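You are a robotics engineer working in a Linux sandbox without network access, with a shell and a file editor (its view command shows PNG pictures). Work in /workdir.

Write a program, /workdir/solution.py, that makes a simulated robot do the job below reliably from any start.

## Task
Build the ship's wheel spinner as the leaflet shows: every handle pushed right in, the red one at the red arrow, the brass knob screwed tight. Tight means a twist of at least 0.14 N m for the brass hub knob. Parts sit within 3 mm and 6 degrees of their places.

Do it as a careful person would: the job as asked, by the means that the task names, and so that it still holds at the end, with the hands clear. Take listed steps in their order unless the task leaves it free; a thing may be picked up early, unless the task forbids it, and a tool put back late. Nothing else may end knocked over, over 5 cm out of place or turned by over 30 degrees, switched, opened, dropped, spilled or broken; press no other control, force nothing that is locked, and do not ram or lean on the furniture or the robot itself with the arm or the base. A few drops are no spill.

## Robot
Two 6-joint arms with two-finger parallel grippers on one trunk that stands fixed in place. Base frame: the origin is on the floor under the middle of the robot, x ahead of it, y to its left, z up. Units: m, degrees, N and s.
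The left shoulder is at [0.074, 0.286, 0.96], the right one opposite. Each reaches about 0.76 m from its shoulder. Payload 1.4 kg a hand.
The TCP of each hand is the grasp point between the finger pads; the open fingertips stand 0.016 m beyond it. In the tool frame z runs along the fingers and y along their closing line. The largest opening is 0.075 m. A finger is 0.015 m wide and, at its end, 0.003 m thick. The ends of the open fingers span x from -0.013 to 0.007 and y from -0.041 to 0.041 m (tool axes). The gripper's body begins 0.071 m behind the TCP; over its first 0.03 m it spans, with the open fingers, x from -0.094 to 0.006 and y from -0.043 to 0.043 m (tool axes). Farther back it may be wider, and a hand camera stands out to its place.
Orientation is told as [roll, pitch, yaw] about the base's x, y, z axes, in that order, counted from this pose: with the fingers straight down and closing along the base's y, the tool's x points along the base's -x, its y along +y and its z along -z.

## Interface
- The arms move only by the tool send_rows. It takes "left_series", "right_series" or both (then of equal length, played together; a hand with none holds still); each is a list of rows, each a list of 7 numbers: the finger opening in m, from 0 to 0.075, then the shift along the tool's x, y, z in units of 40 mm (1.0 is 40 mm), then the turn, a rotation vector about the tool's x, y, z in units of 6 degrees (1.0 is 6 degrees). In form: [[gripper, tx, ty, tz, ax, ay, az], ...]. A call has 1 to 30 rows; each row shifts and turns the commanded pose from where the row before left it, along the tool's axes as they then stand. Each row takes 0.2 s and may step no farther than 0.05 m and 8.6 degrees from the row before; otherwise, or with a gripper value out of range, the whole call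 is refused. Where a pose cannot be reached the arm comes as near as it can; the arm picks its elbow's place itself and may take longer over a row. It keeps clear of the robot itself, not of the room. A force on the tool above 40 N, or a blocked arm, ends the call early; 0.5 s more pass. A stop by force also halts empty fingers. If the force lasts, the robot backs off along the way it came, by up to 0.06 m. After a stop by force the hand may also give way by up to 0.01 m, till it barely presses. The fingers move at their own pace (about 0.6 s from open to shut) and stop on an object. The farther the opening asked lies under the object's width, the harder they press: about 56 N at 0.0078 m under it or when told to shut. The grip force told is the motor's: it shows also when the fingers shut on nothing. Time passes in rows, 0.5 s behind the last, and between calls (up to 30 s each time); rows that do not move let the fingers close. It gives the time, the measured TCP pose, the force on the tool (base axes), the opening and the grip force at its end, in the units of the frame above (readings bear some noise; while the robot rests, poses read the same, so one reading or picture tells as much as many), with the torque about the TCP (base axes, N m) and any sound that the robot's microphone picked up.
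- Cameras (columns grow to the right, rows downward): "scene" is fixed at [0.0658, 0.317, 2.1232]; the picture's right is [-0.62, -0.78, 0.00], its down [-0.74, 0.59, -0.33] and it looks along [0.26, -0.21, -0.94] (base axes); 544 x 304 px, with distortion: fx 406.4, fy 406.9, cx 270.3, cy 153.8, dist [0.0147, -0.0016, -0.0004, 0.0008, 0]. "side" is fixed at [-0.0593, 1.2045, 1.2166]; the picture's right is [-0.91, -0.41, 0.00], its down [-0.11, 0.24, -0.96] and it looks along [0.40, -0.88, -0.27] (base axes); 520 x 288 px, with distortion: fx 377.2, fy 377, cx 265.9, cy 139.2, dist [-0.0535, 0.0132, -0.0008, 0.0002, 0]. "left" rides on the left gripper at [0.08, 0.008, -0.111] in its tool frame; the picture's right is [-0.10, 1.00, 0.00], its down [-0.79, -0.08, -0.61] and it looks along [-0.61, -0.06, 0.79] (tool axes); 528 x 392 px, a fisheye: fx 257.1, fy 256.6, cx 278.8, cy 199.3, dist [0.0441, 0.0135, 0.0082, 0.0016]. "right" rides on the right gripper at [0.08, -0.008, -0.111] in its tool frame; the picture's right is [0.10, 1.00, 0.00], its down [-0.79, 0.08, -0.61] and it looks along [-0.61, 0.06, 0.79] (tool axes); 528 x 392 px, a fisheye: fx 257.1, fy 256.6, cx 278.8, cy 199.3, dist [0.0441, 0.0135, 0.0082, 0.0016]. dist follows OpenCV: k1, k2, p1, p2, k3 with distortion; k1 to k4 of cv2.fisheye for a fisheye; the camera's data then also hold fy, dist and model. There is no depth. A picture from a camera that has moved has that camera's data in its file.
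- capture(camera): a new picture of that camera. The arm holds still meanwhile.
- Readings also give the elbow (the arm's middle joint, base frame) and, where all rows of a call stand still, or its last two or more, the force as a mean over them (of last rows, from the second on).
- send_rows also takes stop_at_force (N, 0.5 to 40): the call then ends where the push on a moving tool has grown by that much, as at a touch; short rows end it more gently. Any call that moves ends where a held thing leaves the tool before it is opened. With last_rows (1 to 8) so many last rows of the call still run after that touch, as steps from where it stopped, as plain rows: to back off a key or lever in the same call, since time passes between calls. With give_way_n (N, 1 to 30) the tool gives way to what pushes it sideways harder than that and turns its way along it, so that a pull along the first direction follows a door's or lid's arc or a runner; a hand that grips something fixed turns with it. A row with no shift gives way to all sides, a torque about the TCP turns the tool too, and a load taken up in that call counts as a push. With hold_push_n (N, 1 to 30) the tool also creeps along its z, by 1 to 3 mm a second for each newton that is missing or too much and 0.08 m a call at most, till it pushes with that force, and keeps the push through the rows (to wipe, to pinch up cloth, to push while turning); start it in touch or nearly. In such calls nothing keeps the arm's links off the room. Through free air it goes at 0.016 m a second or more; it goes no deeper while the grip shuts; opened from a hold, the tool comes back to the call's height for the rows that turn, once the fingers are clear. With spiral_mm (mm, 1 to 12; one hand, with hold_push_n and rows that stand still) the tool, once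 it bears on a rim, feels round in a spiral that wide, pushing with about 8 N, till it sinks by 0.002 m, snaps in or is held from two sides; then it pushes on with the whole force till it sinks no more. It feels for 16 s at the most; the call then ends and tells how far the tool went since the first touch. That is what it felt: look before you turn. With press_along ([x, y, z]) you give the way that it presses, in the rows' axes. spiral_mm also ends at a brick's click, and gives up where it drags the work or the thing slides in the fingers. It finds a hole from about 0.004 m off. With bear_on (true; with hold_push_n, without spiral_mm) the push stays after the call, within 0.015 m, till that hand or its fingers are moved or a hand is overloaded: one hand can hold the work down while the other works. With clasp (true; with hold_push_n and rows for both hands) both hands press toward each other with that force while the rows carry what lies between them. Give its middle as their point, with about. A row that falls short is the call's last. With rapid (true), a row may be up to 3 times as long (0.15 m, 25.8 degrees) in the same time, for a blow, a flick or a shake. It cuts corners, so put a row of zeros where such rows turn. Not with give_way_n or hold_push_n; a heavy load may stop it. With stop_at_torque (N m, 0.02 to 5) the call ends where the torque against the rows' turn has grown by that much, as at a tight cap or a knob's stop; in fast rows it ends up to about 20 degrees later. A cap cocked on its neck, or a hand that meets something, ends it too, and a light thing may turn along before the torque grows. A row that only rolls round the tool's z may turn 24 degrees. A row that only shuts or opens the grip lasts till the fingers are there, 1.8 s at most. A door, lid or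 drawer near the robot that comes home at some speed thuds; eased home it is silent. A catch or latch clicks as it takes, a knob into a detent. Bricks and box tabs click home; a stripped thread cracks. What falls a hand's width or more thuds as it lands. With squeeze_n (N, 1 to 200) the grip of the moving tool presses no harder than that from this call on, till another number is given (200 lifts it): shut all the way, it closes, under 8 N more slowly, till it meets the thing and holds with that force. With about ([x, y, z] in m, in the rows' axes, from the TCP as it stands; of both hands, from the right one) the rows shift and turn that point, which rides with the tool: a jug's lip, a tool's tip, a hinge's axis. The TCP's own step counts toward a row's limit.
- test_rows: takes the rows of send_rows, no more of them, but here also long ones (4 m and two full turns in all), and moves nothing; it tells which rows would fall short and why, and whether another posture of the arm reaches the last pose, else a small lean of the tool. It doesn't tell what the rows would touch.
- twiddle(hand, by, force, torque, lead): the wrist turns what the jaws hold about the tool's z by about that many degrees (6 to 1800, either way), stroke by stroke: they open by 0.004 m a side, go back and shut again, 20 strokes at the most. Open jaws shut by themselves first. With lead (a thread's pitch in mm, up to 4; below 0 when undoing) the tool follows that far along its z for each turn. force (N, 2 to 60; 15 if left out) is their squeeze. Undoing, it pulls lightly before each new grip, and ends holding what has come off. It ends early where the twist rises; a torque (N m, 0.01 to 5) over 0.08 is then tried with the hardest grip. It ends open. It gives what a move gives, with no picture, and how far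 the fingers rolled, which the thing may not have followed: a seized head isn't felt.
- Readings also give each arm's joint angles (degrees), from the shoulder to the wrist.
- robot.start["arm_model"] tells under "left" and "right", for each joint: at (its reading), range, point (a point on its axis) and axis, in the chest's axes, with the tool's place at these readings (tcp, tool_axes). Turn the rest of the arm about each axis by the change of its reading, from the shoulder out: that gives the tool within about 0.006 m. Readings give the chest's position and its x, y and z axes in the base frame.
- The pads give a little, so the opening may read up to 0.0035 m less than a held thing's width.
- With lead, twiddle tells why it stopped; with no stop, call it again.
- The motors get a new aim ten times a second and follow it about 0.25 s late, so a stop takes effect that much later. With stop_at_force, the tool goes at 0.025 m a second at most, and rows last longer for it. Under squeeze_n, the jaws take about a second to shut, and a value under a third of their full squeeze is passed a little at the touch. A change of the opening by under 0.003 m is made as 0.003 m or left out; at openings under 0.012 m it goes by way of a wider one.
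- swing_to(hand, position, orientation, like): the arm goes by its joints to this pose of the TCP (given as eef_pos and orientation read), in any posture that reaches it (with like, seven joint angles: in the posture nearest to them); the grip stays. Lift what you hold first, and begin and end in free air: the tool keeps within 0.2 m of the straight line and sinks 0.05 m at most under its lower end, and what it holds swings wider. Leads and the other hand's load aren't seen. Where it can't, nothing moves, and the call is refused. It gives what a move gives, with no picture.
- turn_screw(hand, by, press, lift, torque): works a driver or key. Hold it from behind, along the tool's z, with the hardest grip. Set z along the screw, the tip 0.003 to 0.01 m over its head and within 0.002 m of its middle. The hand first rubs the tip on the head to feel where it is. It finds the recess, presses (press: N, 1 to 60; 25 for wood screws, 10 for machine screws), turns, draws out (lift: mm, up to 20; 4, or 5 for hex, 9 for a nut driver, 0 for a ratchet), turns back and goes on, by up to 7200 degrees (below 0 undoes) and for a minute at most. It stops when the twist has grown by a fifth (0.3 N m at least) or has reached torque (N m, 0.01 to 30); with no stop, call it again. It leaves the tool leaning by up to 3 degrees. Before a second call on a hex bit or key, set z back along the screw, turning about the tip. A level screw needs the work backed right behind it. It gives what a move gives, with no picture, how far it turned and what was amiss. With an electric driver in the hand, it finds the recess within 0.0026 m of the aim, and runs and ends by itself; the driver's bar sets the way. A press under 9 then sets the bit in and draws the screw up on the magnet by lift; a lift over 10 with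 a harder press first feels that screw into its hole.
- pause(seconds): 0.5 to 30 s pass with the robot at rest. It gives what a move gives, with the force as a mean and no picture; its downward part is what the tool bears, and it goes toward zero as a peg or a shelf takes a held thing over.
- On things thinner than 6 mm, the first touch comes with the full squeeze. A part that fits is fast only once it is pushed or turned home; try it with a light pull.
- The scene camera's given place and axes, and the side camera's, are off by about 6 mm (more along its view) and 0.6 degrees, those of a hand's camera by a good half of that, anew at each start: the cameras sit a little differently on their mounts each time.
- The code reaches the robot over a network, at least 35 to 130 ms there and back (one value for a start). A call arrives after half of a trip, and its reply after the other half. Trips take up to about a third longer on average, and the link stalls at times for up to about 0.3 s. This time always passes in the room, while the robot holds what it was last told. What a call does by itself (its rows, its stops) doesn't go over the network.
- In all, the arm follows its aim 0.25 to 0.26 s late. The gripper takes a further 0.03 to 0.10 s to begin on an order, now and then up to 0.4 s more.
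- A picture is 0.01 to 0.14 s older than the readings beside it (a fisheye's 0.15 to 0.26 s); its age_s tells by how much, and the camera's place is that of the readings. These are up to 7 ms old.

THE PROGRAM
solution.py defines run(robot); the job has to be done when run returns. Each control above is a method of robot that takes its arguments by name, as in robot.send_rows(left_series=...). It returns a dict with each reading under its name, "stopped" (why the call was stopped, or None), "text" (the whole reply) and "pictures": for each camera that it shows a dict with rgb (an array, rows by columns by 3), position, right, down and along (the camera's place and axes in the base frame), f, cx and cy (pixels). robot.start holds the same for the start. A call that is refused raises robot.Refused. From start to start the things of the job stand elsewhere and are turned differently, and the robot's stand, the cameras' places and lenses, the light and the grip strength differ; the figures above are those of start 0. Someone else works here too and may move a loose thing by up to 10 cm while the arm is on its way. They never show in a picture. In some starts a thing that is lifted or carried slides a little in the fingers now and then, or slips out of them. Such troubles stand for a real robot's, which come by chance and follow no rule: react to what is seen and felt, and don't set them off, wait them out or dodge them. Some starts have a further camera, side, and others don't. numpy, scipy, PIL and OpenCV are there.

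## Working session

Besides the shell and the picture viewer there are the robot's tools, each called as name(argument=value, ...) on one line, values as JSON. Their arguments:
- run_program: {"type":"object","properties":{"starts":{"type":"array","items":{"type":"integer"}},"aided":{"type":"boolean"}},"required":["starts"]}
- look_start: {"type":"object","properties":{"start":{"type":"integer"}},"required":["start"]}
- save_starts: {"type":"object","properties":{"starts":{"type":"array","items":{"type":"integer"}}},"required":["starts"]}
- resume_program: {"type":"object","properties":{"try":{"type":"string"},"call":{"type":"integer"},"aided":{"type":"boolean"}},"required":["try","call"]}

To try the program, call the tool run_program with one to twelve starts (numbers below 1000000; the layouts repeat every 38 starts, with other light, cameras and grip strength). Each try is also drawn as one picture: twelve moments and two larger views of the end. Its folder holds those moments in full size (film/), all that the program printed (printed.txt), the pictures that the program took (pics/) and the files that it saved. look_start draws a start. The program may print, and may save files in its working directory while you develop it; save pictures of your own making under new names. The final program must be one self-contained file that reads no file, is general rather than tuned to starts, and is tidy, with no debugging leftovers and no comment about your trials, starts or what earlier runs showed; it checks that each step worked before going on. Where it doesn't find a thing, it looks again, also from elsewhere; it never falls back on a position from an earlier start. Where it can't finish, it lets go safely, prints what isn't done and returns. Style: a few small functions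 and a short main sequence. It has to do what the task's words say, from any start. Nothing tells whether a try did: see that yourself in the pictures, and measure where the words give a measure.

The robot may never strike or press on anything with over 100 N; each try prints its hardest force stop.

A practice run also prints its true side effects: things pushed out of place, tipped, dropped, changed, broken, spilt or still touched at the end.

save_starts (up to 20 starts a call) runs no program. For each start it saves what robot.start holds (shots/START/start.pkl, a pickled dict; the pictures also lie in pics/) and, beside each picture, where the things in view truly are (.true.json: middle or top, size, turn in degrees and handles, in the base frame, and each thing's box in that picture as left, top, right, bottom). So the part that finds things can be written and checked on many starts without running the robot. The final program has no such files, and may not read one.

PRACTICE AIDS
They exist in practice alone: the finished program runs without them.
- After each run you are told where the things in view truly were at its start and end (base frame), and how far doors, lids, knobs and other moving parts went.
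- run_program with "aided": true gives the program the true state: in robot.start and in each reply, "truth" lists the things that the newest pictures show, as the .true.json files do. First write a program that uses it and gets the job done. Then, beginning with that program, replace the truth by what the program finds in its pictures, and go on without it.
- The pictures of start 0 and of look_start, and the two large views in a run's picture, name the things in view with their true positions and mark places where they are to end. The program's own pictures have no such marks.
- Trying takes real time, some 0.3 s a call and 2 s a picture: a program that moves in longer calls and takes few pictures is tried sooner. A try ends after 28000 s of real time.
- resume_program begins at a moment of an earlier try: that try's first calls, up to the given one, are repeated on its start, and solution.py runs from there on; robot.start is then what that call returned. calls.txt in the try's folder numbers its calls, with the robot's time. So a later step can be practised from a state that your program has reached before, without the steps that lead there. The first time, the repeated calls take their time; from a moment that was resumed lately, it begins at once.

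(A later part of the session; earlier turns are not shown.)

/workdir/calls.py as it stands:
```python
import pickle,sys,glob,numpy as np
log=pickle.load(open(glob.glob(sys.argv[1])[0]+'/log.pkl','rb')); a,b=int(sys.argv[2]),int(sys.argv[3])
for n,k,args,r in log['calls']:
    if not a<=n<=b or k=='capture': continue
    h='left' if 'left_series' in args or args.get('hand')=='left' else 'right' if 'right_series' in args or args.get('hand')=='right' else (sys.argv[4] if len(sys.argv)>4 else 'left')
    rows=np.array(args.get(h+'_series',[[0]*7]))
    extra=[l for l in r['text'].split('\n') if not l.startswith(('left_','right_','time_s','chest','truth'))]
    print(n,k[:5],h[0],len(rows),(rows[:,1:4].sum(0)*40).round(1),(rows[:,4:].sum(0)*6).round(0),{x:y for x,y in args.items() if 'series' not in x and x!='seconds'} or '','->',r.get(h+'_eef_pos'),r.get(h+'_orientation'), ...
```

```bash
cd /workdir && cat src/h_knob.py && python3 calls.py runs/035_start70 78 92 && ls runs/035_start70/pics | sed -n 1,200p | tr '\n' ' '
```

```text
# ---------------------------------------------------------------- the knob

KNOB_WIDTH, KNOB_OPENING = 0.0305, 0.048
ON_THREAD, SCREWED_DOWN = 0.0555, 0.048        # the knob's foot over the disc
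ON_AXIS = [0.0001, 0.0001, 0.003, 0, 0, 0]


def knob_grip(knob, heading, lean):
    return held_pose(knob[:3, 3] + 0.012 * Z, heading, lean) @ shift(z=-0.01)


def on_axle(job, height):
    return shift(*job.base[:2, 3], DISC_TOP + height)


def ground(job, T):
    """The height of what lies under a place."""
    if np.all(abs(apply(inv(job.board), T[:3, 3])[:2]) < (0.12, 0.135)):
        return BOARD_TOP
    return DISC_TOP if apart(T, job.base) < 0.112 else TABLE


def see_board(job, hand, view):
    """Finds the handle board, and levels the hand by it."""
    board = sight(view, BOARD, job.board)
    if board is not None:
        job.board = hand.level(view, board, BOARD_TOP)
    return board is not None


def landmarks(job, place):
    """The ways to level a hand near a place, the better one first."""
    by_board = ground(job, place) == BOARD_TOP or apart(place, job.base) > 0.25
    return (see_board, see_spinner) if by_board else (see_spinner, see_board)


def along_sight(camera, T, height):
    """Slides a pose along a camera's line of sight to a height."""
    ray = (T - camera)[:3, 3]
    return shift(*ray * (height - T[2, 3]) / ray[2]) @ T


def find_knob(job, hand, from_here=True):
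    for view in views(hand, job.knob, from_here):
        if any(see(job, hand, view) for see in landmarks(job, job.knob)):
            T = sight(view, KNOB, job.knob, 0.15)
            if T is not None:
                job.knob = track(view, KNOB, along_sight(view.pose, T, ground(job, T)))[0]
                say('  knob', desc(job.knob), truly('brass'))
                return job.knob
    raise Failed("the knob is not to be seen")


def knob_heading(job, hand, lean):
    """The heading at which the fingers have room beside the loose knob; after a failure, another one."""
    def poses(aside):
        return [(hand, above(knob_grip(job.knob, hand.bearing(job.knob) + aside, lean), h)) for h in (0, 0.07)]

    def cost(aside):
        fingers = apply(poses(aside)[0][1], list(product((-0.02, -0.007, 0.006), (-0.029, 0.029), [0])))
        x, y, _ = np.vstack([apply(inv(job.board @ cradle), fingers) for cradle in CRADLES]).T
        room = min(*np.hypot(np.maximum(abs(x) - 0.02, 0), y) - 0.012, *np.hypot(*(fingers - job.base[:3, 3]).T[:2]) - 0.112)
        return 0.05 * abs(aside - (0, 40, -40)[job.failures % 3]) - 1500 * min(room, 0.008)

    return hand.bearing(job.knob) + easiest(range(-90, 91, 10), poses, cost)


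def pick_knob(job, hand, lean):
    hand.opening = KNOB_OPENING
    for _ in range(3):
        heading = knob_heading(job, hand, lean)
        say('heading', round(heading - hand.bearing(job.knob)))
        approach(hand, job.knob, lambda T: knob_grip(T, heading, lean), lambda _: find_knob(job, hand), (0.07, 0.03))
        if abs(knob_heading(job, hand, lean) - heading) < 15:
            break
    take(hand, knob_grip(job.knob, heading, lean), KNOB_WIDTH)
    held = inv(hand.pose) @ track(hand.look(), KNOB, job.knob)[0]
    hand.held = shift(y=-held[1, 3]) @ held
    say('  held', desc(hand.held))


def free_spot(job):
    """A clear place on the table between the handle board and the base, for both hands."""
    def room(spot):
        x, y, _ = abs(apply(inv(job.board), spot[:3, 3]))
        return min(apart(spot, job.base) - 0.112, np.hypot(max(x - 0.12, 0), max(y - 0.135, 0)), 0.05)

    spots = [upright(job.front @ shift(x, y), TABLE) for x, y in product(np.arange(-0.115, 0, 0.01), np.arange(0, 0.4, 0.01))]
    return max(spots, key=lambda spot: room(spot) - 0.05 * max(apart(spot, shift(*hand.root)) for hand in (job.left, job.right)))


def pass_knob(job):
    """The right hand sets the knob down where the left hand reaches it."""
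    hand, spot = job.right, free_spot(job)
    lean = easiest(LEANS, lambda lean: [(hand, above(knob_grip(T, hand.bearing(T), lean), h))
                                        for T in (job.knob, spot) for h in (0, 0.07)], lambda lean: 0.1 * lean)
    say('pass', lean, desc(spot))
    pick_knob(job, hand, lean)
    spot = free_spot(job)

    def aim(height):
        T = knob_grip(spot, hand.bearing(spot), lean)
        return shift(*(above(spot, height) - T @ hand.held)[:3, 3]) @ T

    hand.travel(aim(0.015), TABLE + 0.075)
    hand.push(-Z, 3, 10)
    job.knob = spot
    let_go(hand, KNOB_OPENING)
    park(hand)


def fetch_knob(job, lean):
    """Gets the knob into the left hand, with the right hand's help where it lies too far off."""
    def left_reaches():
        return job.left.ease(above(knob_grip(job.knob, job.left.bearing(job.knob), lean), 0.05)) > 0

    if job.fallen is not None:
        job.knob, job.fallen = upright(job.fallen, TABLE), None
    finder, other = (job.left, job.right) if job.knob[1, 3] > job.base[1, 3] - 0.16 else (job.right, job.left)
    park(other)
    find_knob(job, finder, False)
    if left_reaches():
        park(job.right)
    else:
        park(job.left)
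        pass_knob(job)
    pick_knob(job, job.left, lean)


def see_held_knob(job):
    """Finds the base and the knob in the hand; returns the height of the knob's foot over the disc."""
    hand = job.left
    view = hand.look()
    if not see_spinner(job, hand, view.without(hand.pose @ hand.held, [KNOB_SHAPE])):
        raise Failed("the base is not to be seen under the knob")
    view.pose = hand.pose @ hand.mount
    knob, share = track(view, KNOB, hand.pose @ hand.held, ON_AXIS)
    if share < 0.25:
        raise Failed("the knob is not to be seen in the hand")
    hand.held = inv(hand.pose) @ knob
    say('  over stud', round(share, 2), desc(shift(*-on_axle(job, 0)[:3, 3]) @ knob), truly('brass'))
    return knob[2, 3] - DISC_TOP


def start_knob(job, heading, lean):
    """Sets the held knob over the stud. Where it lands on the stud's top, that tells how far it is from the camera."""
    hand = job.left

    def aim(place):
        T = knob_grip(place, heading, lean)
        return shift(*(place - T @ hand.held)[:3, 3]) @ T

    for height in (0.025, 0.008):
        hand.travel(aim(on_axle(job, STUD_TOP + height)), CLEAR + 0.015)
        see_held_knob(job)
    for tries in range(24):
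        place = on_axle(job, STUD_TOP + 0.004) @ shift(*0.0001 * tries * radial(137.5 * tries))
        for _ in range(12):
            hand.play(hand.line(aim(place)))
            if np.linalg.norm((hand.pose @ hand.held - place)[:3, 3] * (1, 1, 0.25)) < 0.0007:
                break
        say('  hover', desc(shift(*-place[:3, 3]) @ hand.pose @ hand.held))
        hand.push(-Z, 5, 8)
        height = see_held_knob(job)
        if height < STUD_TOP - 0.0025:
            job.knob, job.started, hand.held = on_axle(job, ON_THREAD), True, None
            return
        on_top = along_sight(hand.pose @ hand.mount, hand.pose @ hand.held, DISC_TOP + min(STUD_TOP, height + 0.0005))
        hand.held = inv(hand.pose) @ on_top
    raise Failed("the knob does not go onto the stud")


def see_knob_on_stud(job):
    """Finds the base and the knob on the stud; returns the height of the knob's foot over the disc."""
    view = find_spinner(job, job.left)
    knob, share = track(view, KNOB, on_axle(job, job.knob[2, 3] - DISC_TOP), ON_AXIS)
    say('  knob height', round(share, 2), round(knob[2, 3] - DISC_TOP, 4), truly('brass'))
    if share < 0.25:
        job.started, job.fallen = False, job.base
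        raise Failed("the knob is not on its stud")
    job.knob = knob
    return knob[2, 3] - DISC_TOP


def twist(job, degrees, torque, home):
    """Turns the gripped knob clockwise, drawing the base back to its home; tells whether the torque stopped it."""
    hand = job.left
    back = np.clip((home - job.base)[:2, 3], -0.005, 0.005) * degrees / 100
    hand.play([shift(*back * f) @ about(job.base, -degrees * f) @ hand.pose for f in np.linspace(0, 1, 21)[1:]],
              stop_at_torque=torque)
    say('twist', degrees, hand.stopped and hand.stopped[:50], hand.torque)
    return bool(hand.stopped) and "torque" in hand.stopped


def screw_knob(job, heading, lean, swing):
    """Runs the knob down stroke by stroke. It is tight once it stalls the wrist or takes the base along."""
    hand, home, down = job.left, job.base, False
    for _ in range(80):
        if hand.opening > 0:
            if hand.miss(knob_grip(job.knob, heading, lean)) > 0.002:
                hand.move(knob_grip(job.knob, heading, lean), 0.002)
            hand.grip(0)
        facing = yaw(job.base)
        stalled = twist(job, 14, 0.3, home) if down else twist(job, 2 * swing, 0.2, home)
        hand.grip(KNOB_OPENING - 0.005)
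        hand.move(knob_grip(job.knob, heading, lean), 0.004)
        height = see_knob_on_stud(job)
        resists = (stalled or wrap(facing - yaw(job.base)) > 4) and height < SCREWED_DOWN + 0.0015
        if resists and down:
            return
        down = resists or down and stalled
    raise Failed("the knob does not get tight")


def fit_knob(job):
    hand = job.left
    bearing = hand.bearing(job.base)
    lean, swing = easiest(
        product(LEANS, (30, 40, 50)),
        lambda way: [(hand, knob_grip(on_axle(job, h), bearing + a, way[0])) for h in (0.045, 0.09) for a in (-way[1], way[1])],
        lambda way: 0.2 * way[0] - 0.1 * way[1])
    say('lean, swing', lean, swing)
    if job.started:
        hand.opening = KNOB_OPENING
        approach(hand, job.knob, lambda T: knob_grip(T, bearing + swing, lean),
                 lambda _: on_axle(job, see_knob_on_stud(job)), [0.04])
    else:
        fetch_knob(job, lean)
        start_knob(job, bearing + swing, lean)
    screw_knob(job, bearing + swing, lean, swing)
    let_go(hand, KNOB_OPENING)
79 send_ l 4 [ 4.8  0.3 29.3] [-0.  0. -0.]  -> [0.3527, 0.028, 0.7848] [-2.7, -8.7, -42.4] [0.1, 0.3, 2.3] [0.03, 0.03, 0.0] 0.0478 left joints allow a turn about the tool's z of: [120.0, -120.0]
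80 send_ l 3 [-0. -0.  0.] [-0.  0.  0.]  -> [0.3526, 0.028, 0.7837] [-2.7, -8.6, -42.2] [-1.7, 0.2, 1.2] [-0.02, 0.0, -0.01] 0.0302 left joints allow a turn about the tool's z of: [120.0, -120.0]
81 pause l 1 [0 0 0] [0 0 0]  -> [0.3527, 0.028, 0.7837] [-2.7, -8.6, -42.2] [-1.7, 1.4, 3.0] [0.02, 0.02, 0.0] 0.0302 
83 send_ l 6 [ -17.7   -5.5 -116.6] [ 0.  0. -0.]  -> [0.352, 0.0279, 0.8978] [-2.8, -8.3, -42.4] [-0.3, 0.4, -4.2] [-0.01, -0.04, -0.04] 0.0302 left joints allow a turn about the tool's z of: [120.0, -120.0]
84 send_ l 11 [-88.4 148.3   3.2] [-13.  -1. -74.]  -> [0.4688, 0.1707, 0.9045] [0.6, -7.5, 32.1] [6.2, -2.2, 0.7] [0.03, 0.05, -0.04] 0.0302 left joints allow a turn about the tool's z of: [170.0, -70.0]
85 send_ l 2 [ 1.6 -0.5 20.3] [-0.  0.  0.]  -> [0.4698, 0.1713, 0.8862] [0.7, -7.4, 32.2] [-0.1, 0.3, 1.2] [-0.02, 0.01, 0.01] 0.0302 left joints allow a turn about the tool's z of: [170.0, -70.0]
86 pause l 1 [0 0 0] [0 0 0]  -> [0.4697, 0.1713, 0.8861] [0.7, -7.4, 32.2] [-0.3, 0.5, 1.5] [-0.01, 0.05, 0.01] 0.0302 
88 send_ l 11 [ 101.5 -134.2   -8. ] [13.  0. 74.]  -> [0.3551, 0.0325, 0.8817] [-2.7, -8.3, -42.3] [3.8, -2.7, -0.1] [0.08, 0.01, 0.05] 0.0301 left joints allow a turn about the tool's z of: [120.0, -120.0]
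89 send_ l 5 [10.4  3.2 84.5] [-0. -0. -0.]  -> [0.3566, 0.0282, 0.7991] [-2.6, -9.0, -42.3] [-0.4, 0.4, 1.3] [0.0, 0.01, -0.02] 0.0301 left joints allow a turn about the tool's z of: [120.0, -120.0]
90 send_ l 1 [2.2 1.5 2.2] [ 0.  0. -0.]  -> [0.3562, 0.0305, 0.7952] [-2.7, -8.5, -42.2] [-3.7, 2.2, 0.7] [0.03, -0.01, 0.04] 0.0301 left joints allow a turn about the tool's z of: [120.0, -120.0]
91 send_ l 10 [-0. -0.  0.] [ 0. -0.  0.] {'hold_push_n': 3, 'press_along': [0.1566015932714098, 0.006751759630736821, 0.987638777451931]} -> [0.3557, 0.0308, 0.7885] [-2.7, -8.4, -42.2] [3.2, -3.7, 4.8] [0.12, 0.0, 0.03] 0.0301 left joints allow a turn about the tool's z of: [120.0, -120.0]
92 send_ l 3 [ 0.  0. -0.] [ 0. -0.  0.]  -> [0.3551, 0.0312, 0.7873] [-2.7, -8.2, -42.2] [-3.7, 2.0, 1.4] [0.03, 0.02, -0.03] 0.0501 left joints allow a turn about the tool's z of: [120.0, -120.0]
000_left.json 000_left.png 000_right.json 000_right.png 000_scene.json 000_scene.png 000_side.json 000_side.png 004_right.json 004_right.png 009_left.json 009_left.png 013_left.json 013_left.png 018_left.json 018_left.png 021_left.json 021_left.png 027_left.json 027_left.png 034_left.json 034_left.png 037_left.json 037_left.png 041_left.json 041_left.png 047_left.json 047_left.png 051_left.json 051_left.png 057_left.json 057_left.png 064_right.json 064_right.png 069_right.json 069_right.png 072_right.json 072_right.png 077_right.json 077_right.png 093_left.json 093_left.png 096_left.json 096_left.png 101_left.json 101_left.png 107_left.json 107_left.png 121_left.json 121_left.png 124_left.json 124_left.png 127_left.json 127_left.png 132_left.json 132_left.png 138_left.json 138_left.png 141_left.json 141_left.png 147_left.json 147_left.png 154_left.json 154_left.png 162_left.json 162_left.png 170_left.json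 170_left.png 178_left.json 178_left.png 185_left.json 185_left.png 193_left.json 193_left.png 200_left.json 200_left.png 208_left.json 208_left.png 216_left.json 216_left.png 224_left.json 224_left.png 232_left.json 232_left.png 239_left.json 239_left.png 248_left.json 248_left.png 256_left.json 256_left.png 264_left.json 264_left.png 271_left.json 271_left.png 278_left.json 278_left.png 284_left.json 284_left.png 291_left.json 291_left.png 299_left.json 299_left.png 305_left.json 305_left.png 312_left.json 312_left.png 319_left.json 319_left.png 324_left.json 324_left.png 327_right.json 327_right.png 332_left.json 332_left.png 337_left.json 337_left.png 341_right.json 341_right.png 344_right.json 344_right.png 352_right.json 352_right.png 355_right.json 355_right.png 359_right.json 359_right.png 363_right.json 363_right.png 366_right.json 366_right.png 377_left.json 377_left.png 380_right.json 380_right.png 384_left.json 384_left.png 389_left.json 389_left.png 393_right.json 393_right.png 396_right.json 396_right.png 404_right.json 404_right.png 407_right.json 407_right.png 410_right.json 410_right.png 414_right.json 414_right.png 417_right.json 417_right.png 427_left.json 427_left.png 431_right.json 431_right.png 435_left.json 435_left.png 440_left.json 440_left.png 444_right.json 444_right.png 447_right.json 447_right.png 455_right.json 455_right.png 458_right.json 458_right.png 462_right.json 462_right.png 468_right.json 468_right.png 471_right.json 471_right.png 474_right.json 474_right.png 484_left.json 484_left.png 487_right.json 487_right.png 492_left.json 492_left.png 497_left.json 497_left.png 501_right.json 501_right.png 504_right.json 504_right.png 511_right.json 511_right.png 514_right.json 514_right.png 517_right.json 517_right.png 521_right.json 521_right.png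 525_right.json 525_right.png 535_left.json 535_left.png 
```

```bash
cd /workdir && cat src/a_geom.py src/b_view.py src/c_fit.py src/d_models.py
```

```text
from collections import namedtuple
from contextlib import suppress
from copy import copy
from itertools import product

import cv2
import numpy as np
from numpy.linalg import inv
from scipy.ndimage import gaussian_filter1d, map_coordinates
from scipy.spatial.transform import Rotation

X, Y, Z = np.eye(3)
OPEN = 0.075


# ---------------------------------------------------------------- geometry

def pose(position=(0, 0, 0), rotation=np.eye(3)):
    T = np.eye(4)
    T[:3, :3], T[:3, 3] = rotation, position
    return T


def shift(x=0.0, y=0.0, z=0.0):
    return pose((x, y, z))


def turn(axis, degrees):
    return pose(rotation=Rotation.from_rotvec(np.radians(degrees) * np.asarray(axis, float)).as_matrix())


def above(T, height):
    return shift(z=height) @ T


def about(centre, degrees, axis=Z):
    """A turn about an axis through a pose."""
    return shift(*centre[:3, 3]) @ turn(axis, degrees) @ shift(*-centre[:3, 3])


def apply(T, points):
    return np.asarray(points, float) @ T[:3, :3].T + T[:3, 3]


def apart(A, B):
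    return np.hypot(*(A[:2, 3] - B[:2, 3]))


def rotvec(T):
    return Rotation.from_matrix(T[:3, :3]).as_rotvec()


def nudge(step):
    return pose(step[:3], Rotation.from_rotvec(step[3:6]).as_matrix())


def unit(v):
    return v / np.maximum(np.linalg.norm(v, axis=-1, keepdims=True), 1e-12)


def wrap(degrees, period=360.0):
    return (degrees + period / 2) % period - period / 2


def azimuth(v):
    return np.degrees(np.arctan2(v[1], v[0]))


def yaw(T):
    return azimuth(T[:3, 0])


def tilt(T):
    return np.degrees(np.arccos(np.clip(T[2, 2], -1, 1)))


def upright(T, height):
    """A pose stood level at a height."""
    return shift(*T[:2, 3], height) @ turn(Z, yaw(T))


def radial(degrees):
    a = np.radians(degrees)
    return np.stack([np.cos(a), np.sin(a), 0 * a], -1)


DOWN = turn(Y, 180)


def tool_pose(position, orientation):
    return pose(position, Rotation.from_euler("xyz", orientation, degrees=True).as_matrix()) @ DOWN


# ---------------------------------------------------------------- pictures

class View:
    """A picture with its camera, placed in the base frame as the robot reads it."""

    def __init__(self, picture):
        self.rgb = picture["rgb"].astype(np.float32)
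        axes = np.column_stack([picture[k] for k in ("right", "down", "along")])
        self.pose = pose(picture["position"], Rotation.from_matrix(axes).as_matrix())
        self.focal = np.array([picture["f"], picture.get("fy", picture["f"])])
        self.middle = np.array([picture["cx"], picture["cy"]])
        self.dist = np.asarray(picture.get("dist", np.zeros(5)), float)
        self.fisheye = picture.get("model") == "fisheye"
        self.clear = np.ones(self.rgb.shape[:2], np.float32)

    def project(self, points):
        p = apply(inv(self.pose), points)
        if self.fisheye:
            r = np.maximum(np.hypot(p[..., 0], p[..., 1]), 1e-9)
            t = np.minimum(np.arctan2(r, p[..., 2]), 1.5)
            xy = p[..., :2] * (t * np.polyval([*self.dist[3::-1], 1], t * t) / r)[..., None]
        else:
            k1, k2, p1, p2, k3 = self.dist
            x, y = np.moveaxis(p[..., :2] / np.maximum(p[..., 2:], 1e-3), -1, 0)
            r2 = np.minimum(x * x + y * y, 2.0)
            g = 1 + r2 * (k1 + r2 * (k2 + r2 * k3))
            xy = np.stack([x * g + 2 * p1 * x * y + p2 * (r2 + 2 * x * x),
                           y * g + 2 * p2 * x * y + p1 * (r2 + 2 * y * y)], -1)
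        return xy * self.focal + self.middle

    def sample(self, image, pixels):
        return map_coordinates(image, [pixels[..., 1], pixels[..., 0]], order=1, cval=0.0)

    def plan(self, centre, half, step):
        """The picture laid onto the centre pose's xy plane, and where that plane is seen."""
        line = np.arange(-round(half / step), round(half / step) + 1) * step
        x, y = np.meshgrid(line, line)
        pixels = self.project(apply(centre, np.stack([x, y, 0 * x], -1))).astype(np.float32)
        return [cv2.remap(image, pixels, None, cv2.INTER_LINEAR) for image in (self.rgb, self.clear)]

    def without(self, T, shapes, margin=2):
        """This view with some shapes masked out."""
        view = copy(self)
        view.clear = self.clear * (1 - silhouette(self, T, shapes, margin))
        return view


def redness(rgb):
    return rgb[..., 0]


def lightness(rgb):
    return 40 * np.log(rgb[..., 0] + 12)


def yellowness(rgb):
    return rgb[..., 1] - rgb[..., 2]


def warmth(rgb):
    return (rgb[..., 0] - rgb[..., 2]) / 2


def brownness(rgb):
    return rgb[..., 0] - 1.3 * rgb[..., 1]


def ratio(rgb, a, b):
    return np.log((rgb[..., a] + 8) / (rgb[..., b] + 8))


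def brassiness(rgb):
    return rgb[..., 1] - 1.7 * rgb[..., 2]


def greenness(rgb):
    return rgb[..., 1]


def liveliness(rgb):
    return rgb.max(-1) - rgb.min(-1) / 2


def circle(radius, height=0.0, first=0.0, last=360.0, count=48):
    return radial(np.linspace(first, last, count)) * radius + Z * height


def segment(a, b, count):
    return np.linspace(a, b, count)


def box(low, high):
    return np.stack(np.meshgrid(*zip(low, high)), -1).reshape(-1, 3)


def lathe(profile):
    """Corners of a turned shape about z, from (height, radius) pairs."""
    return np.vstack([circle(r, z, count=37)[:-1] for z, r in profile])


def outline(view, T, corners, gap=3.0):
    """The silhouette of a convex shape, anticlockwise as seen, with a point every `gap` pixels."""
    rays = unit(corners - apply(inv(T), view.pose[:3, 3]))
    ahead = unit(unit(rays).max(0) + unit(rays).min(0))
    right = unit(np.cross(ahead, np.eye(3)[np.argmin(abs(ahead))]))
    flat = rays @ np.column_stack([right, np.cross(right, ahead)]) / np.maximum(rays @ ahead, 0.02)[:, None]
    order = cv2.convexHull(np.float32(1000 * flat), returnPoints=False).ravel()
    order = np.r_[order, order[0]]
    way = np.r_[0, np.cumsum(np.linalg.norm(np.diff(rays[order], axis=0), axis=1))] * view.focal[0]
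    at = np.linspace(0, way[-1], max(int(way[-1] / gap), 12))
    return np.column_stack([np.interp(at, way, c) for c in corners[order].T])


def flanks(view, T, profile, count):
    """The two side edges of a shape turned about x, from (x, radius) pairs."""
    along = np.linspace(profile[0][0], profile[-1][0], count)
    radius = np.interp(along, *zip(*profile))
    eye = apply(inv(T), view.pose[:3, 3])
    half = np.arccos(np.clip((radius + np.gradient(radius, along) * (eye[0] - along)) / np.hypot(*eye[1:]), -0.5, 0.5))
    angles = [np.arctan2(eye[2], eye[1]) + side * half for side in (1, -1)]
    return [np.column_stack([along, radius * np.cos(a), radius * np.sin(a)])[::way] for a, way in zip(angles, (1, -1))]


def silhouette(view, T, shapes, margin=0):
    mask = np.zeros(view.clear.shape, np.uint8)
    for corners in shapes:
        pixels = view.project(apply(T, outline(view, T, corners)))
        cv2.fillPoly(mask, [np.round(pixels * 16).astype(np.int32)], 1, shift=4)
    grow = cv2.dilate if margin > 0 else cv2.erode
    return grow(mask, np.ones((2 * abs(margin) + 1,) * 2, np.uint8)).astype(np.float32)


def seek_edges(view, T, lines, span):
    """For each model point the strongest edge across its line.

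    A line is (points, colour measure, mask or None); the measure is higher on its left as seen.
    Returns the points, the edges' pixels, their normals, and which points have an edge.
    """
    offsets = np.arange(-span - 2, span + 2.01, 0.5)
    found = []
    for points, measure, free in lines:
        pixels = view.project(apply(T, points))
        normals = unit(np.gradient(pixels, axis=0))[:, ::-1] * [1, -1]
        across = pixels[:, None] + normals[:, None] * offsets[:, None]
        colours = np.stack([view.sample(view.rgb[..., c], across) for c in range(3)], -1)
        slope = 2 * gaussian_filter1d(measure(colours), 1.5, axis=1, order=1, mode="nearest")
        peak = np.argmax((slope * (1 - 0.4 * (offsets / span) ** 2))[:, 4:-4], axis=1) + 4
        rows = np.arange(len(peak))
        a, b, c = (slope[rows, peak + k] for k in (-1, 0, 1))
        offset = offsets[peak] + 0.5 * np.clip(0.5 * (a - c) / np.minimum(a - 2 * b + c, -1e-6), -2, 2)
        edges = pixels + normals * offset[:, None]
        clear = view.clear if free is None else view.clear * free
        seen = view.sample(clear, pixels) > 0.99
        good = (b > 2.5) & (b > 0.95 * np.maximum(a, c)) & (view.sample(view.clear, edges) > 0.99)
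        found.append((points[seen], edges[seen], normals[seen], good[seen]))
    return [np.concatenate(part) for part in zip(*found)]


# A model in a view, with its slack: how far its pose may be off along and about its own axes (m and degrees).
Body = namedtuple("Body", "view pose model slack")
FIXED = [0, 0, 0, 0, 0, 0]
FLAT = [0.01, 0.01, 0, 0, 0, 8]
LOOSE = [0.015, 0.015, 0.015, 5, 5, 8]


def fit(bodies, spans, common=FIXED):
    """Moves models onto the edges in a picture: each by its own slack, and all together by a common one.

    Returns for each its pose and the share of its visible edge points that agree with it.
    """
    view, first = bodies[0].view, bodies[0].pose
    slack = np.ravel(np.array([common] + [body.slack for body in bodies]) * np.r_[1, 1, 1, np.radians([1, 1, 1])])
    basis = np.diag(slack)[slack > 0]

    def placed(amounts):
        group, *own = map(nudge, (amounts @ basis).reshape(-1, 6))
        return [first @ group @ inv(first) @ body.pose @ step for body, step in zip(bodies, own)]

    def misses(amounts):
        pixels = view.project(np.vstack([apply(T, found[0]) for T, found in zip(placed(amounts), sought)]))
        return np.sum((pixels - edges) * normals, axis=1)

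    amounts = np.zeros(len(basis))
    for span in spans:
        lines = [body.model(body.view, T) for body, T in zip(bodies, placed(amounts))]
        sought = [seek_edges(body.view, T, own, span) for body, T, own in zip(bodies, placed(amounts), lines)]
        _, edges, normals, good = (np.concatenate(part) for part in zip(*sought))
        if good.sum() < 10:
            return [(body.pose, 0.0) for body in bodies]
        miss = misses(amounts)
        slopes = np.column_stack([(misses(amounts + e / 1000) - miss) * 1000 for e in np.eye(len(basis))])
        for _ in range(8):
            weighted = slopes.T * good / (1 + (miss / max(span / 4, 0.5)) ** 2) ** 1.5
            change = -np.linalg.solve(weighted @ slopes + np.eye(len(basis)), weighted @ miss + amounts)
            amounts, miss = amounts + change, miss + slopes @ change
    agreeing = np.split(good & (abs(miss) < 0.8), np.cumsum([len(found[0]) for found in sought])[:-1])
    return [(T, agree.sum() / max(len(agree), 0.15 * sum(len(line[0]) for line in own), 20))
            for T, agree, own in zip(placed(amounts), agreeing, lines)]


# ---------------------------------------------------------------- the parts

TABLE = 0.76
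DISC_TOP, BOARD_TOP = TABLE + 0.016, TABLE + 0.009
WHEEL_THICK, WHEEL_TOP = 0.022, 0.046       # the top of the mounted wheel, over the disc
STUD_TOP = 0.0595
RIM_IN, RIM_OUT = 0.066, 0.086
LYING = 0.0082                              # a handle's axis over what it lies on
COLLAR, PEG_TIP = 0.016, 0.031              # along a handle, from its middle

CRADLES = [shift(x, y, 0.019) @ turn(Z, 90) for y in (0.0632, -0.0618) for x in (-0.022, -0.08, 0.036)]
BOARD_SHAPE = box((-0.12, -0.135, -0.009), (0.12, 0.135, 0))
POST = [lathe([(0, 0.0265), (0.012, 0.015)]), lathe([(0.012, 0.015), (0.024, 0.016)]),
        lathe([(0.024, 0.007), (STUD_TOP, 0.005)])]
KNOB_SHAPE = lathe([(0.005, 0.0151), (0.0163, 0.0156), (0.0211, 0.0115), (0.023, 0.004)])
KNOB_FOOT = lathe([(-0.002, 0.009), (0.003, 0.009)])
BULB, NECK, PEG = (apply(turn(Y, 90), lathe(profile)) for profile in (
    [(-0.031, 0.005), (-0.024, 0.009), (-0.007, 0.0083), (0.0085, 0.0052)],
    [(0.0085, 0.0052), (0.012, 0.0075), (COLLAR, 0.0075)],
    [(COLLAR, 0.005), (0.030, 0.005), (PEG_TIP, 0.004)]))
HANDLE_SHAPES = [BULB, NECK, PEG]
RIM_HULL = lathe([(0, 0.0845), (-0.002, 0.0867), (-0.02, 0.0867), (-WHEEL_THICK, 0.0855)])
HUB = lathe([(0, 0.022), (-WHEEL_THICK, 0.022)])
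SPOKE_PROFILE = [(0.022, 0.0065), (0.027, 0.0065), (0.0315, 0.0045), (0.0445, 0.007), (0.058, 0.0045), (0.062, 0.0065)]
SPOKE_AXES = [turn(Z, a) @ shift(z=-WHEEL_THICK / 2) for a in range(0, 360, 60)]
SPOKES = [apply(axis @ turn(Y, 90), lathe(SPOKE_PROFILE)) for axis in SPOKE_AXES]
RIM = [np.vstack([circle(r, z, a, a + 20, 3) for r in (RIM_IN, RIM_OUT) for z in (0, -WHEEL_THICK)])
       for a in range(0, 360, 20)]
WHEEL_SHAPES = RIM + SPOKES + [HUB]

# A finger in the tool's axes: at each z, the x of its slanted edge and its thickness.
FINGER_Z = np.array([-62, -41, -25, -13, -1, 5, 12, 16]) / 1000
FINGER_BACK = np.array([-58, -43, -33, -25.7, -18.1, -13.3, -7.3, -3]) / 1000
FINGER_THICK = np.array([27, 19.4, 12.7, 7.7, 5.5, 4.4, 3.1, 2.5]) / 1000


def finger_edge(z, side, opening, outer):
    x = np.full(len(z), 0.006) if outer else np.interp(z, FINGER_Z, FINGER_BACK)
    return np.column_stack([x, side * (opening / 2 + outer * np.interp(z, FINGER_Z, FINGER_THICK)), z])


def gripper_shapes(opening):
    shapes = [box((-0.094, -0.06, -0.105), (0.008, 0.06, -0.061))]
    for side in (1, -1):
        for z in (FINGER_Z[:4], FINGER_Z[3:]):
            outer = finger_edge(z, side, opening, True)
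            inner = outer * [1, 0, 1] + [0, side * opening / 2, 0]
            shapes.append(np.vstack([outer, inner, finger_edge(z, side, opening, False)]))
    return shapes


def fingers_model(view, T):
    lines = []
    for side in (1, -1):
        lines.append((finger_edge(np.linspace(0.011, -0.03, 24), side, OPEN, False)[::-side], liveliness, None))
        lines.append((finger_edge(np.linspace(0.012, -0.04, 36), side, OPEN, True)[::side], liveliness, None))
    return lines


def base_model(view, T):
    """The dial's white border and the edges of its eight fields."""
    free = 1 - silhouette(view, T, POST, 2)
    lines = [(circle(0.109, count=140), redness, free)]
    for k in range(8):
        lines.append((segment(0.032 * radial(45 * k), 0.102 * radial(45 * k), 24)[::1 if k % 2 else -1], redness, free))
    return lines


def board_model(view, T):
    return [(outline(view, T, BOARD_SHAPE, 4), warmth, None)]


def hole_edge(angle):
    around = np.linspace(2 * np.pi, 0, 25)
    return apply(turn(Z, angle), np.column_stack(
        [np.full(25, RIM_OUT), 0.0054 * np.cos(around), 0.0054 * np.sin(around) - WHEEL_THICK / 2]))


def wheel_model(view, T):
    """The outline, the brass inlay, the spokes and the holes that face the camera."""
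    lines = [(outline(view, T, RIM_HULL, 6), brownness, None),
             (circle(0.080, count=120), yellowness, None), (circle(0.0735, count=120)[::-1], yellowness, None)]
    free = 1 - silhouette(view, T, RIM + [HUB, lathe([(0, 0.017), (0.035, 0.017)])], 2)
    for axis in SPOKE_AXES:
        lines += [(apply(axis, edge), brownness, free) for edge in flanks(view, T @ axis, SPOKE_PROFILE, 20)]
    eye = apply(inv(T), view.pose[:3, 3])
    for angle in range(0, 360, 60):
        if unit(eye - RIM_OUT * radial(angle)) @ radial(angle) > 0.45:
            lines.append((hole_edge(angle), lightness, None))
    return lines


def handle_model(view, T):
    bulb, neck = (1 - silhouette(view, T, [shape], 1) for shape in (BULB, NECK))
    return [(outline(view, T, BULB, 2), brownness, neck), (outline(view, T, NECK, 2), brownness, bulb)]


def held_handle_model(view, T):
    return handle_model(view, T) + [(outline(view, T, PEG, 2), warmth, 1 - silhouette(view, T, [BULB, NECK], 1))]


def knob_model(view, T):
    """The knob's outline, and the near side of its shoulder."""
    near = azimuth(apply(inv(T), view.pose[:3, 3]))
    return [(outline(view, T, KNOB_SHAPE, 2), brassiness, 1 - silhouette(view, T, [KNOB_FOOT], 1)),
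            (circle(0.0155, 0.0163, near - 55, near + 55, 16), greenness, None)]
```

```bash
cd /workdir && cat src/e_search.py src/f_hand.py
```

```text
# ---------------------------------------------------------------- searching

def match(image, seen, template, weight):
    """Normalised correlation of a template with the seen part of an image, lower where little is seen."""
    def over(a, b):
        return cv2.filter2D(np.float64(a), -1, np.float64(b), borderType=cv2.BORDER_CONSTANT)

    count = np.maximum(over(seen, weight), 1e-6)
    mean_i, mean_t = over(seen * image, weight) / count, over(seen, weight * template) / count
    spread_i = over(seen * image ** 2, weight) / count - mean_i ** 2
    spread_t = over(seen, weight * template ** 2) / count - mean_t ** 2
    both = over(seen * image, weight * template) / count - mean_i * mean_t
    return both / np.sqrt((np.abs(spread_i) + 0.004) * (np.abs(spread_t) + 1e-3)) * np.sqrt(count / max(weight.sum(), 1))


def search(view, near, reach, part, count):
    """The likeliest poses of a part within `reach` of a pose, in that pose's plane."""
    rgb, seen = view.plan(near, reach + part.size, part.step)
    image = part.tone(rgb)
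    line = np.arange(-round(part.size / part.step), round(part.size / part.step) + 1) * part.step
    grid = np.stack([*np.meshgrid(line, line), np.zeros((len(line),) * 2)], -1)
    eye = apply(inv(near), view.pose[:3, 3])
    scores = np.array([match(image, seen, *part.draw(*np.moveaxis(apply(back, grid), -1, 0)[:2], apply(back, eye)))
                       for back in (turn(Z, -a) for a in part.yaws)])
    rows, columns = (np.indices(image.shape) - len(image) // 2) * part.step
    best = np.where(np.hypot(rows, columns) <= reach, scores.max(0), -1)
    found = []
    for _ in range(count):
        at = np.unravel_index(np.argmax(best), best.shape)
        if best[at] > 0.25:
            found.append(near @ shift(columns[at], rows[at]) @ turn(Z, part.yaws[np.argmax(scores[:, at[0], at[1]])]))
        best[np.hypot(rows - rows[at], columns - columns[at]) < 0.028] = -1
    return found


def draw_base(x, y, eye):
    r, field = np.hypot(x, y), (np.degrees(np.arctan2(y, x)) // 45 % 4).astype(int)
    return np.where(r < 0.109, np.array([0.5, 1, 0.1, 1])[field], 0.05), (r > 0.035) & (r < 0.13)


def draw_board(x, y, eye):
    beyond = np.maximum(abs(x) - 0.12, abs(y) - 0.135)
    return 1.0 * (beyond < 0), abs(beyond) < 0.03


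def draw_shapes(shapes, margin):
    """Draws what the shapes cover of their xy plane, seen from the eye, and a margin (mm) around it."""
    def draw(x, y, eye):
        image = np.zeros((601, 601), np.uint8)
        for corners in shapes:
            flat = eye[:2] + (corners[:, :2] - eye[:2]) * eye[2] / np.maximum(eye[2] - corners[:, 2:], 0.01)
            cv2.fillConvexPoly(image, cv2.convexHull(np.int32(flat * 1000 + 300.5)), 1)
        at = np.int32(y * 1000 + 300.5), np.int32(x * 1000 + 300.5)
        return 1.0 * image[at], cv2.distanceTransform(1 - image, cv2.DIST_L2, 3)[at] < margin
    return draw


def dial_tone(rgb):
    return rgb[..., 0] / 200


def pine_tone(rgb):
    return np.clip(ratio(rgb, 0, 2) + 0.8, 0, 1)


def brown_tone(rgb):
    return np.clip((ratio(rgb, 0, 1) - 0.25) / 0.4, 0, 1)


def brass_tone(rgb):
    return np.clip((ratio(rgb, 1, 2) - 0.6) / 0.6, 0, 1)


# How a part is searched for (its tone, its picture, half that picture's size, its grain, its turns) and then
# fitted (its edges, the turn at which they repeat, its slack, the share of the edges that must agree).
Part = namedtuple("Part", "name tone draw size step yaws model period slack enough")
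BASE = Part("base", dial_tone, draw_base, 0.13, 0.004, range(0, 180, 10), base_model, 90, LOOSE, 0.7)
BOARD = Part("handle board", pine_tone, draw_board, 0.2, 0.006, range(-30, 31, 6), board_model, 180, LOOSE, 0.6)
WHEEL = Part("wheel", brown_tone, draw_shapes(WHEEL_SHAPES, 20), 0.14, 0.003, range(-30, 30, 6), wheel_model, 60, LOOSE, 0.5)
KNOB = Part("knob", brass_tone, draw_shapes([KNOB_SHAPE], 14), 0.07, 0.002, [0], knob_model, 360, FLAT, 0.4)
HANDLE = Part("handle", brown_tone, draw_shapes([BULB, NECK], 8), 0.05, 0.002, range(0, 360, 15), handle_model, 360, FLAT, 0.45)
HELD_HANDLE = HANDLE._replace(model=held_handle_model, slack=[0.002, 0, 0.0015, 0, 3, 0])


def track(view, part, guess, slack=None):
    """Fits a part near a guess, searching first narrowly and then more widely for its edges."""
    body = Body(view, guess, part.model, part.slack if slack is None else slack)
    return max((fit([body], spans)[0] for spans in ((5, 3, 2, 2), (16, 12, 8, 5, 3, 2, 2))), key=lambda found: found[1])


def find(view, part, near, reach, count=2):
    """The places of a part that the picture bears out, the best first: (pose, share) pairs."""
    found = []
    for T, share in sorted((track(view, part, T) for T in search(view, near, reach, part, count)), key=lambda f: -f[1]):
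        if share >= part.enough and all(apart(T, other) > 0.035 for other, _ in found):
            found.append((T, share))
    return found


def sight(view, part, near, reach=0.13):
    """The pose of a part that was last seen at `near`, or None."""
    T, share = track(view, part, near)
    if share < part.enough + 0.15:
        T, share = max([(T, share)] + find(view, part, near, reach), key=lambda found: found[1])
    say('   ', part.name, round(share, 2), desc(T))
    if share >= part.enough:
        return T @ turn(Z, part.period * round(wrap(yaw(near) - yaw(T)) / part.period))


def arrow_marks(view, T):
    """How red the wheel's inlay is over each spoke."""
    spots = np.array([apply(turn(Z, a), box((0.0735, -0.002, 0), (0.078, 0.002, 0))) for a in range(0, 360, 60)])
    return np.mean(view.sample(ratio(view.rgb, 0, 1) * view.clear, view.project(apply(T, spots))), axis=1)


def handle_colour(view, T):
    """What is seen where a handle would be at T: "red", "brown" or "none"; None if the place is hidden."""
    tone, bulb = ratio(view.rgb, 0, 1), silhouette(view, T, [BULB], -1)
    around = silhouette(view, T, [BULB], 10) - silhouette(view, T, HANDLE_SHAPES, 3)
    inside, outside = (tone[mask * view.clear > 0] for mask in (bulb, around))
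    if len(inside) < max(0.7 * bulb.sum(), 40) or len(outside) < 40:
        return None
    if np.median(inside) < np.median(outside) + 0.11:
        return "none"
    return "red" if np.median(inside) > 0.95 else "brown"


# ---------------------------------------------------------------- the hands

class Failed(Exception):
    """A step did not work out."""


class Slipped(Failed):
    """A thing left the fingers, over this place."""

    def __init__(self, place):
        super().__init__("a part slipped out of the fingers")
        self.place = place


def held_pose(position, heading, lean):
    """A tool pose whose fingers lean away from the camera, toward `heading`, and close level."""
    return shift(*position) @ turn(Z, heading) @ turn(Y, -lean) @ DOWN


class Hand:
    """One arm with its camera. Its poses are the readings, corrected by what it last saw at rest."""

    def __init__(self, robot, name):
        self.robot, self.name = robot, name
        self.root = np.array(robot.start["chest position"]) + np.array(robot.start["arm_model"][name]["point"][0]) * [1, 1, 0]
        self.tilt, self.offset, self.opening = np.eye(3), np.zeros(3), OPEN
        self.held = self.taken_at = None        # a held thing in the tool's axes, and the reading where it was taken
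        self.note(robot.start)
        self.told_mount = inv(self.read) @ View(robot.start["pictures"][name]).pose
        self.mounts = []
        self.find_mount(robot.start["pictures"][name])

    def note(self, reply):
        self.read = tool_pose(reply[f"{self.name}_eef_pos"], reply[f"{self.name}_orientation"])
        self.width = reply[f"{self.name}_gripper_width"]
        self.force = np.array(reply[f"{self.name}_wrist_force"])
        self.torque = np.array(reply[f"{self.name}_torque"])
        self.stopped = reply["stopped"]

    @property
    def pose(self):
        return pose(self.read[:3, 3] + self.offset, self.tilt @ self.read[:3, :3])

    def as_read(self, T):
        return pose(T[:3, 3] - self.offset, self.tilt.T @ T[:3, :3])

    def bearing(self, T):
        return azimuth(T[:3, 3] - self.root)

    def ease(self, T):
        """How many degrees the joints keep from their limits, and the elbow from straight, at a tool pose."""
        T = self.as_read(T)
        wrist = apply(T, (-0.0435, 0, -0.167)) - self.root
        arm = turn(Z, -azimuth(wrist))
        wrist, (x, _, z) = apply(arm, wrist), (arm @ T)[:3, :3].T
        lean = np.arctan2(z[0], -z[2])
        out, up = wrist[0] - 0.02 - 0.074 * np.sin(lean), wrist[2] + 0.074 * np.cos(lean)
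        bend = (out ** 2 + up ** 2 - 0.264 ** 2 - 0.252 ** 2) / (2 * 0.264 * 0.252)
        if bend >= 1:
            return -28 - 100 * (bend - 1)
        bend = np.arccos(bend)
        forearm = np.arctan2(up, out) - np.arctan2(0.264 * np.sin(bend), 0.252 + 0.264 * np.cos(bend))
        pitch = np.degrees(forearm - lean) + 76.2
        roll = np.degrees(np.arccos(np.clip(-x @ (np.cos(lean), 0, np.sin(lean)), -1, 1)))
        return min(np.degrees(bend) - 28, 88 - abs(pitch), 88 - np.degrees(np.arcsin(abs(z[1]))), 118 - roll)

    def eased(self, T):
        """A pose, with the fingers leaning further outward where the arm would be too straight."""
        poses = {lean: about(T, -lean, radial(self.bearing(T) + 90)) @ T for lean in range(0, 21, 4)}
        return poses[max(poses, key=lambda lean: min(self.ease(poses[lean]), 4) - 0.1 * lean)]

    def play(self, path, **options):
        """Runs through tool poses, one row each."""
        poses = [self.read] + [self.as_read(T) for T in path]
        steps = [inv(a) @ b for a, b in zip(poses, poses[1:])]
        rows = [[float(v) for v in (self.opening, *step[:3, 3] / 0.04, *np.degrees(rotvec(step)) / 6)] for step in steps]
        for first in range(0, len(rows), 30):
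            try:
                self.note(self.robot.send_rows(**{f"{self.name}_series": rows[first:first + 30]}, **options))
            except self.robot.Refused as why:
                raise Failed(f"a move was refused: {why}")
            if self.held is not None and self.width < 0.008:
                place, self.held = self.pose @ self.held, None
                raise Slipped(place)
            if self.stopped:
                break

    def line(self, target, step=0.02):
        start = self.pose
        way, spin = target[:3, 3] - start[:3, 3], rotvec(inv(start) @ target)
        count = int(max(np.linalg.norm(way) / step, np.degrees(np.linalg.norm(spin)) / 7)) + 1
        return [shift(*way * f) @ start @ nudge(np.r_[0, 0, 0, spin * f]) for f in np.arange(1, count + 1) / count]

    def miss(self, target):
        step = inv(self.pose) @ target
        return max(np.linalg.norm(step[:3, 3]), 0.05 * np.linalg.norm(rotvec(step)))

    def move(self, target, within=0.004, step=0.02):
        for _ in range(4):
            self.play(self.line(target, step))
            if self.miss(target) < within:
                return
            if self.stopped:
                raise Failed(f"the {self.name} hand was stopped on its way")
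        if self.miss(target) > 0.015:
            raise Failed(f"the {self.name} hand does not reach its aim")

    def travel(self, target, height, within=0.004):
        """Goes to a pose, crossing at a height if it is not near."""
        if apart(self.pose, target) > 0.03:
            if self.pose[2, 3] < height - 0.01:
                self.move(self.eased(above(self.pose, height - self.pose[2, 3])), 0.012)
            if target[2, 3] < height - 0.01:
                self.move(self.eased(above(target, height - target[2, 3])), 0.012)
        self.move(target, within)

    def push(self, direction, force, rows):
        self.play([self.pose] * rows, hold_push_n=force, press_along=(self.pose[:3, :3].T @ direction).tolist())

    def grip(self, opening):
        if opening > 0:
            self.held = None
        self.opening = opening
        for _ in range(3):
            self.play([self.pose] * 3)
            if not self.stopped:
                return

    def find_mount(self, picture):
        """Places the camera on the hand by where it sees the open fingers."""
        view = View(picture)
        view.pose = self.told_mount
        for step in ((0, 0, 0), (3, 0, -4), (-3, 0, 4), (0, 3, 0), (0, -3, 0)):
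            fingers = Body(view, shift(*np.array(step) / 1000), fingers_model, [0.005] * 3 + [0.3] * 3)
            T, share = fit([fingers], (10, 6, 3, 2))[0]
            self.mounts.append((share, inv(T) @ self.told_mount))
        self.mount = max(self.mounts, key=lambda found: found[0])[1]

    def look(self):
        self.note(self.robot.pause(seconds=0.5))
        picture = self.robot.capture(camera=self.name)["pictures"][self.name]
        if self.width > OPEN - 0.0005 and len(self.mounts) < 20:
            self.find_mount(picture)
        view = View(picture)
        view.pose = self.pose @ self.mount
        view.clear = 1 - silhouette(view, self.pose, gripper_shapes(self.width), 3)
        rows, columns = np.indices(view.clear.shape)
        view.clear[np.hypot(columns - view.middle[0], rows - view.middle[1]) > 300] = 0
        view.clear = cv2.erode(view.clear, np.ones((3, 3)), borderValue=0)
        return view

    def level(self, view, T, height):
        """Corrects the hand and its view by a thing seen at T that truly lies level at `height`."""
        before, tcp = self.pose, self.pose[:3, 3]
        righting = nudge(np.r_[0, 0, 0, np.cross(T[:3, 2], Z)])
        self.tilt = righting[:3, :3] @ self.tilt
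        self.offset[2] += height - (tcp + apply(righting, T[:3, 3] - tcp))[2]
        view.pose = self.pose @ inv(before) @ view.pose
        return upright(self.pose @ inv(before) @ T, height)
```

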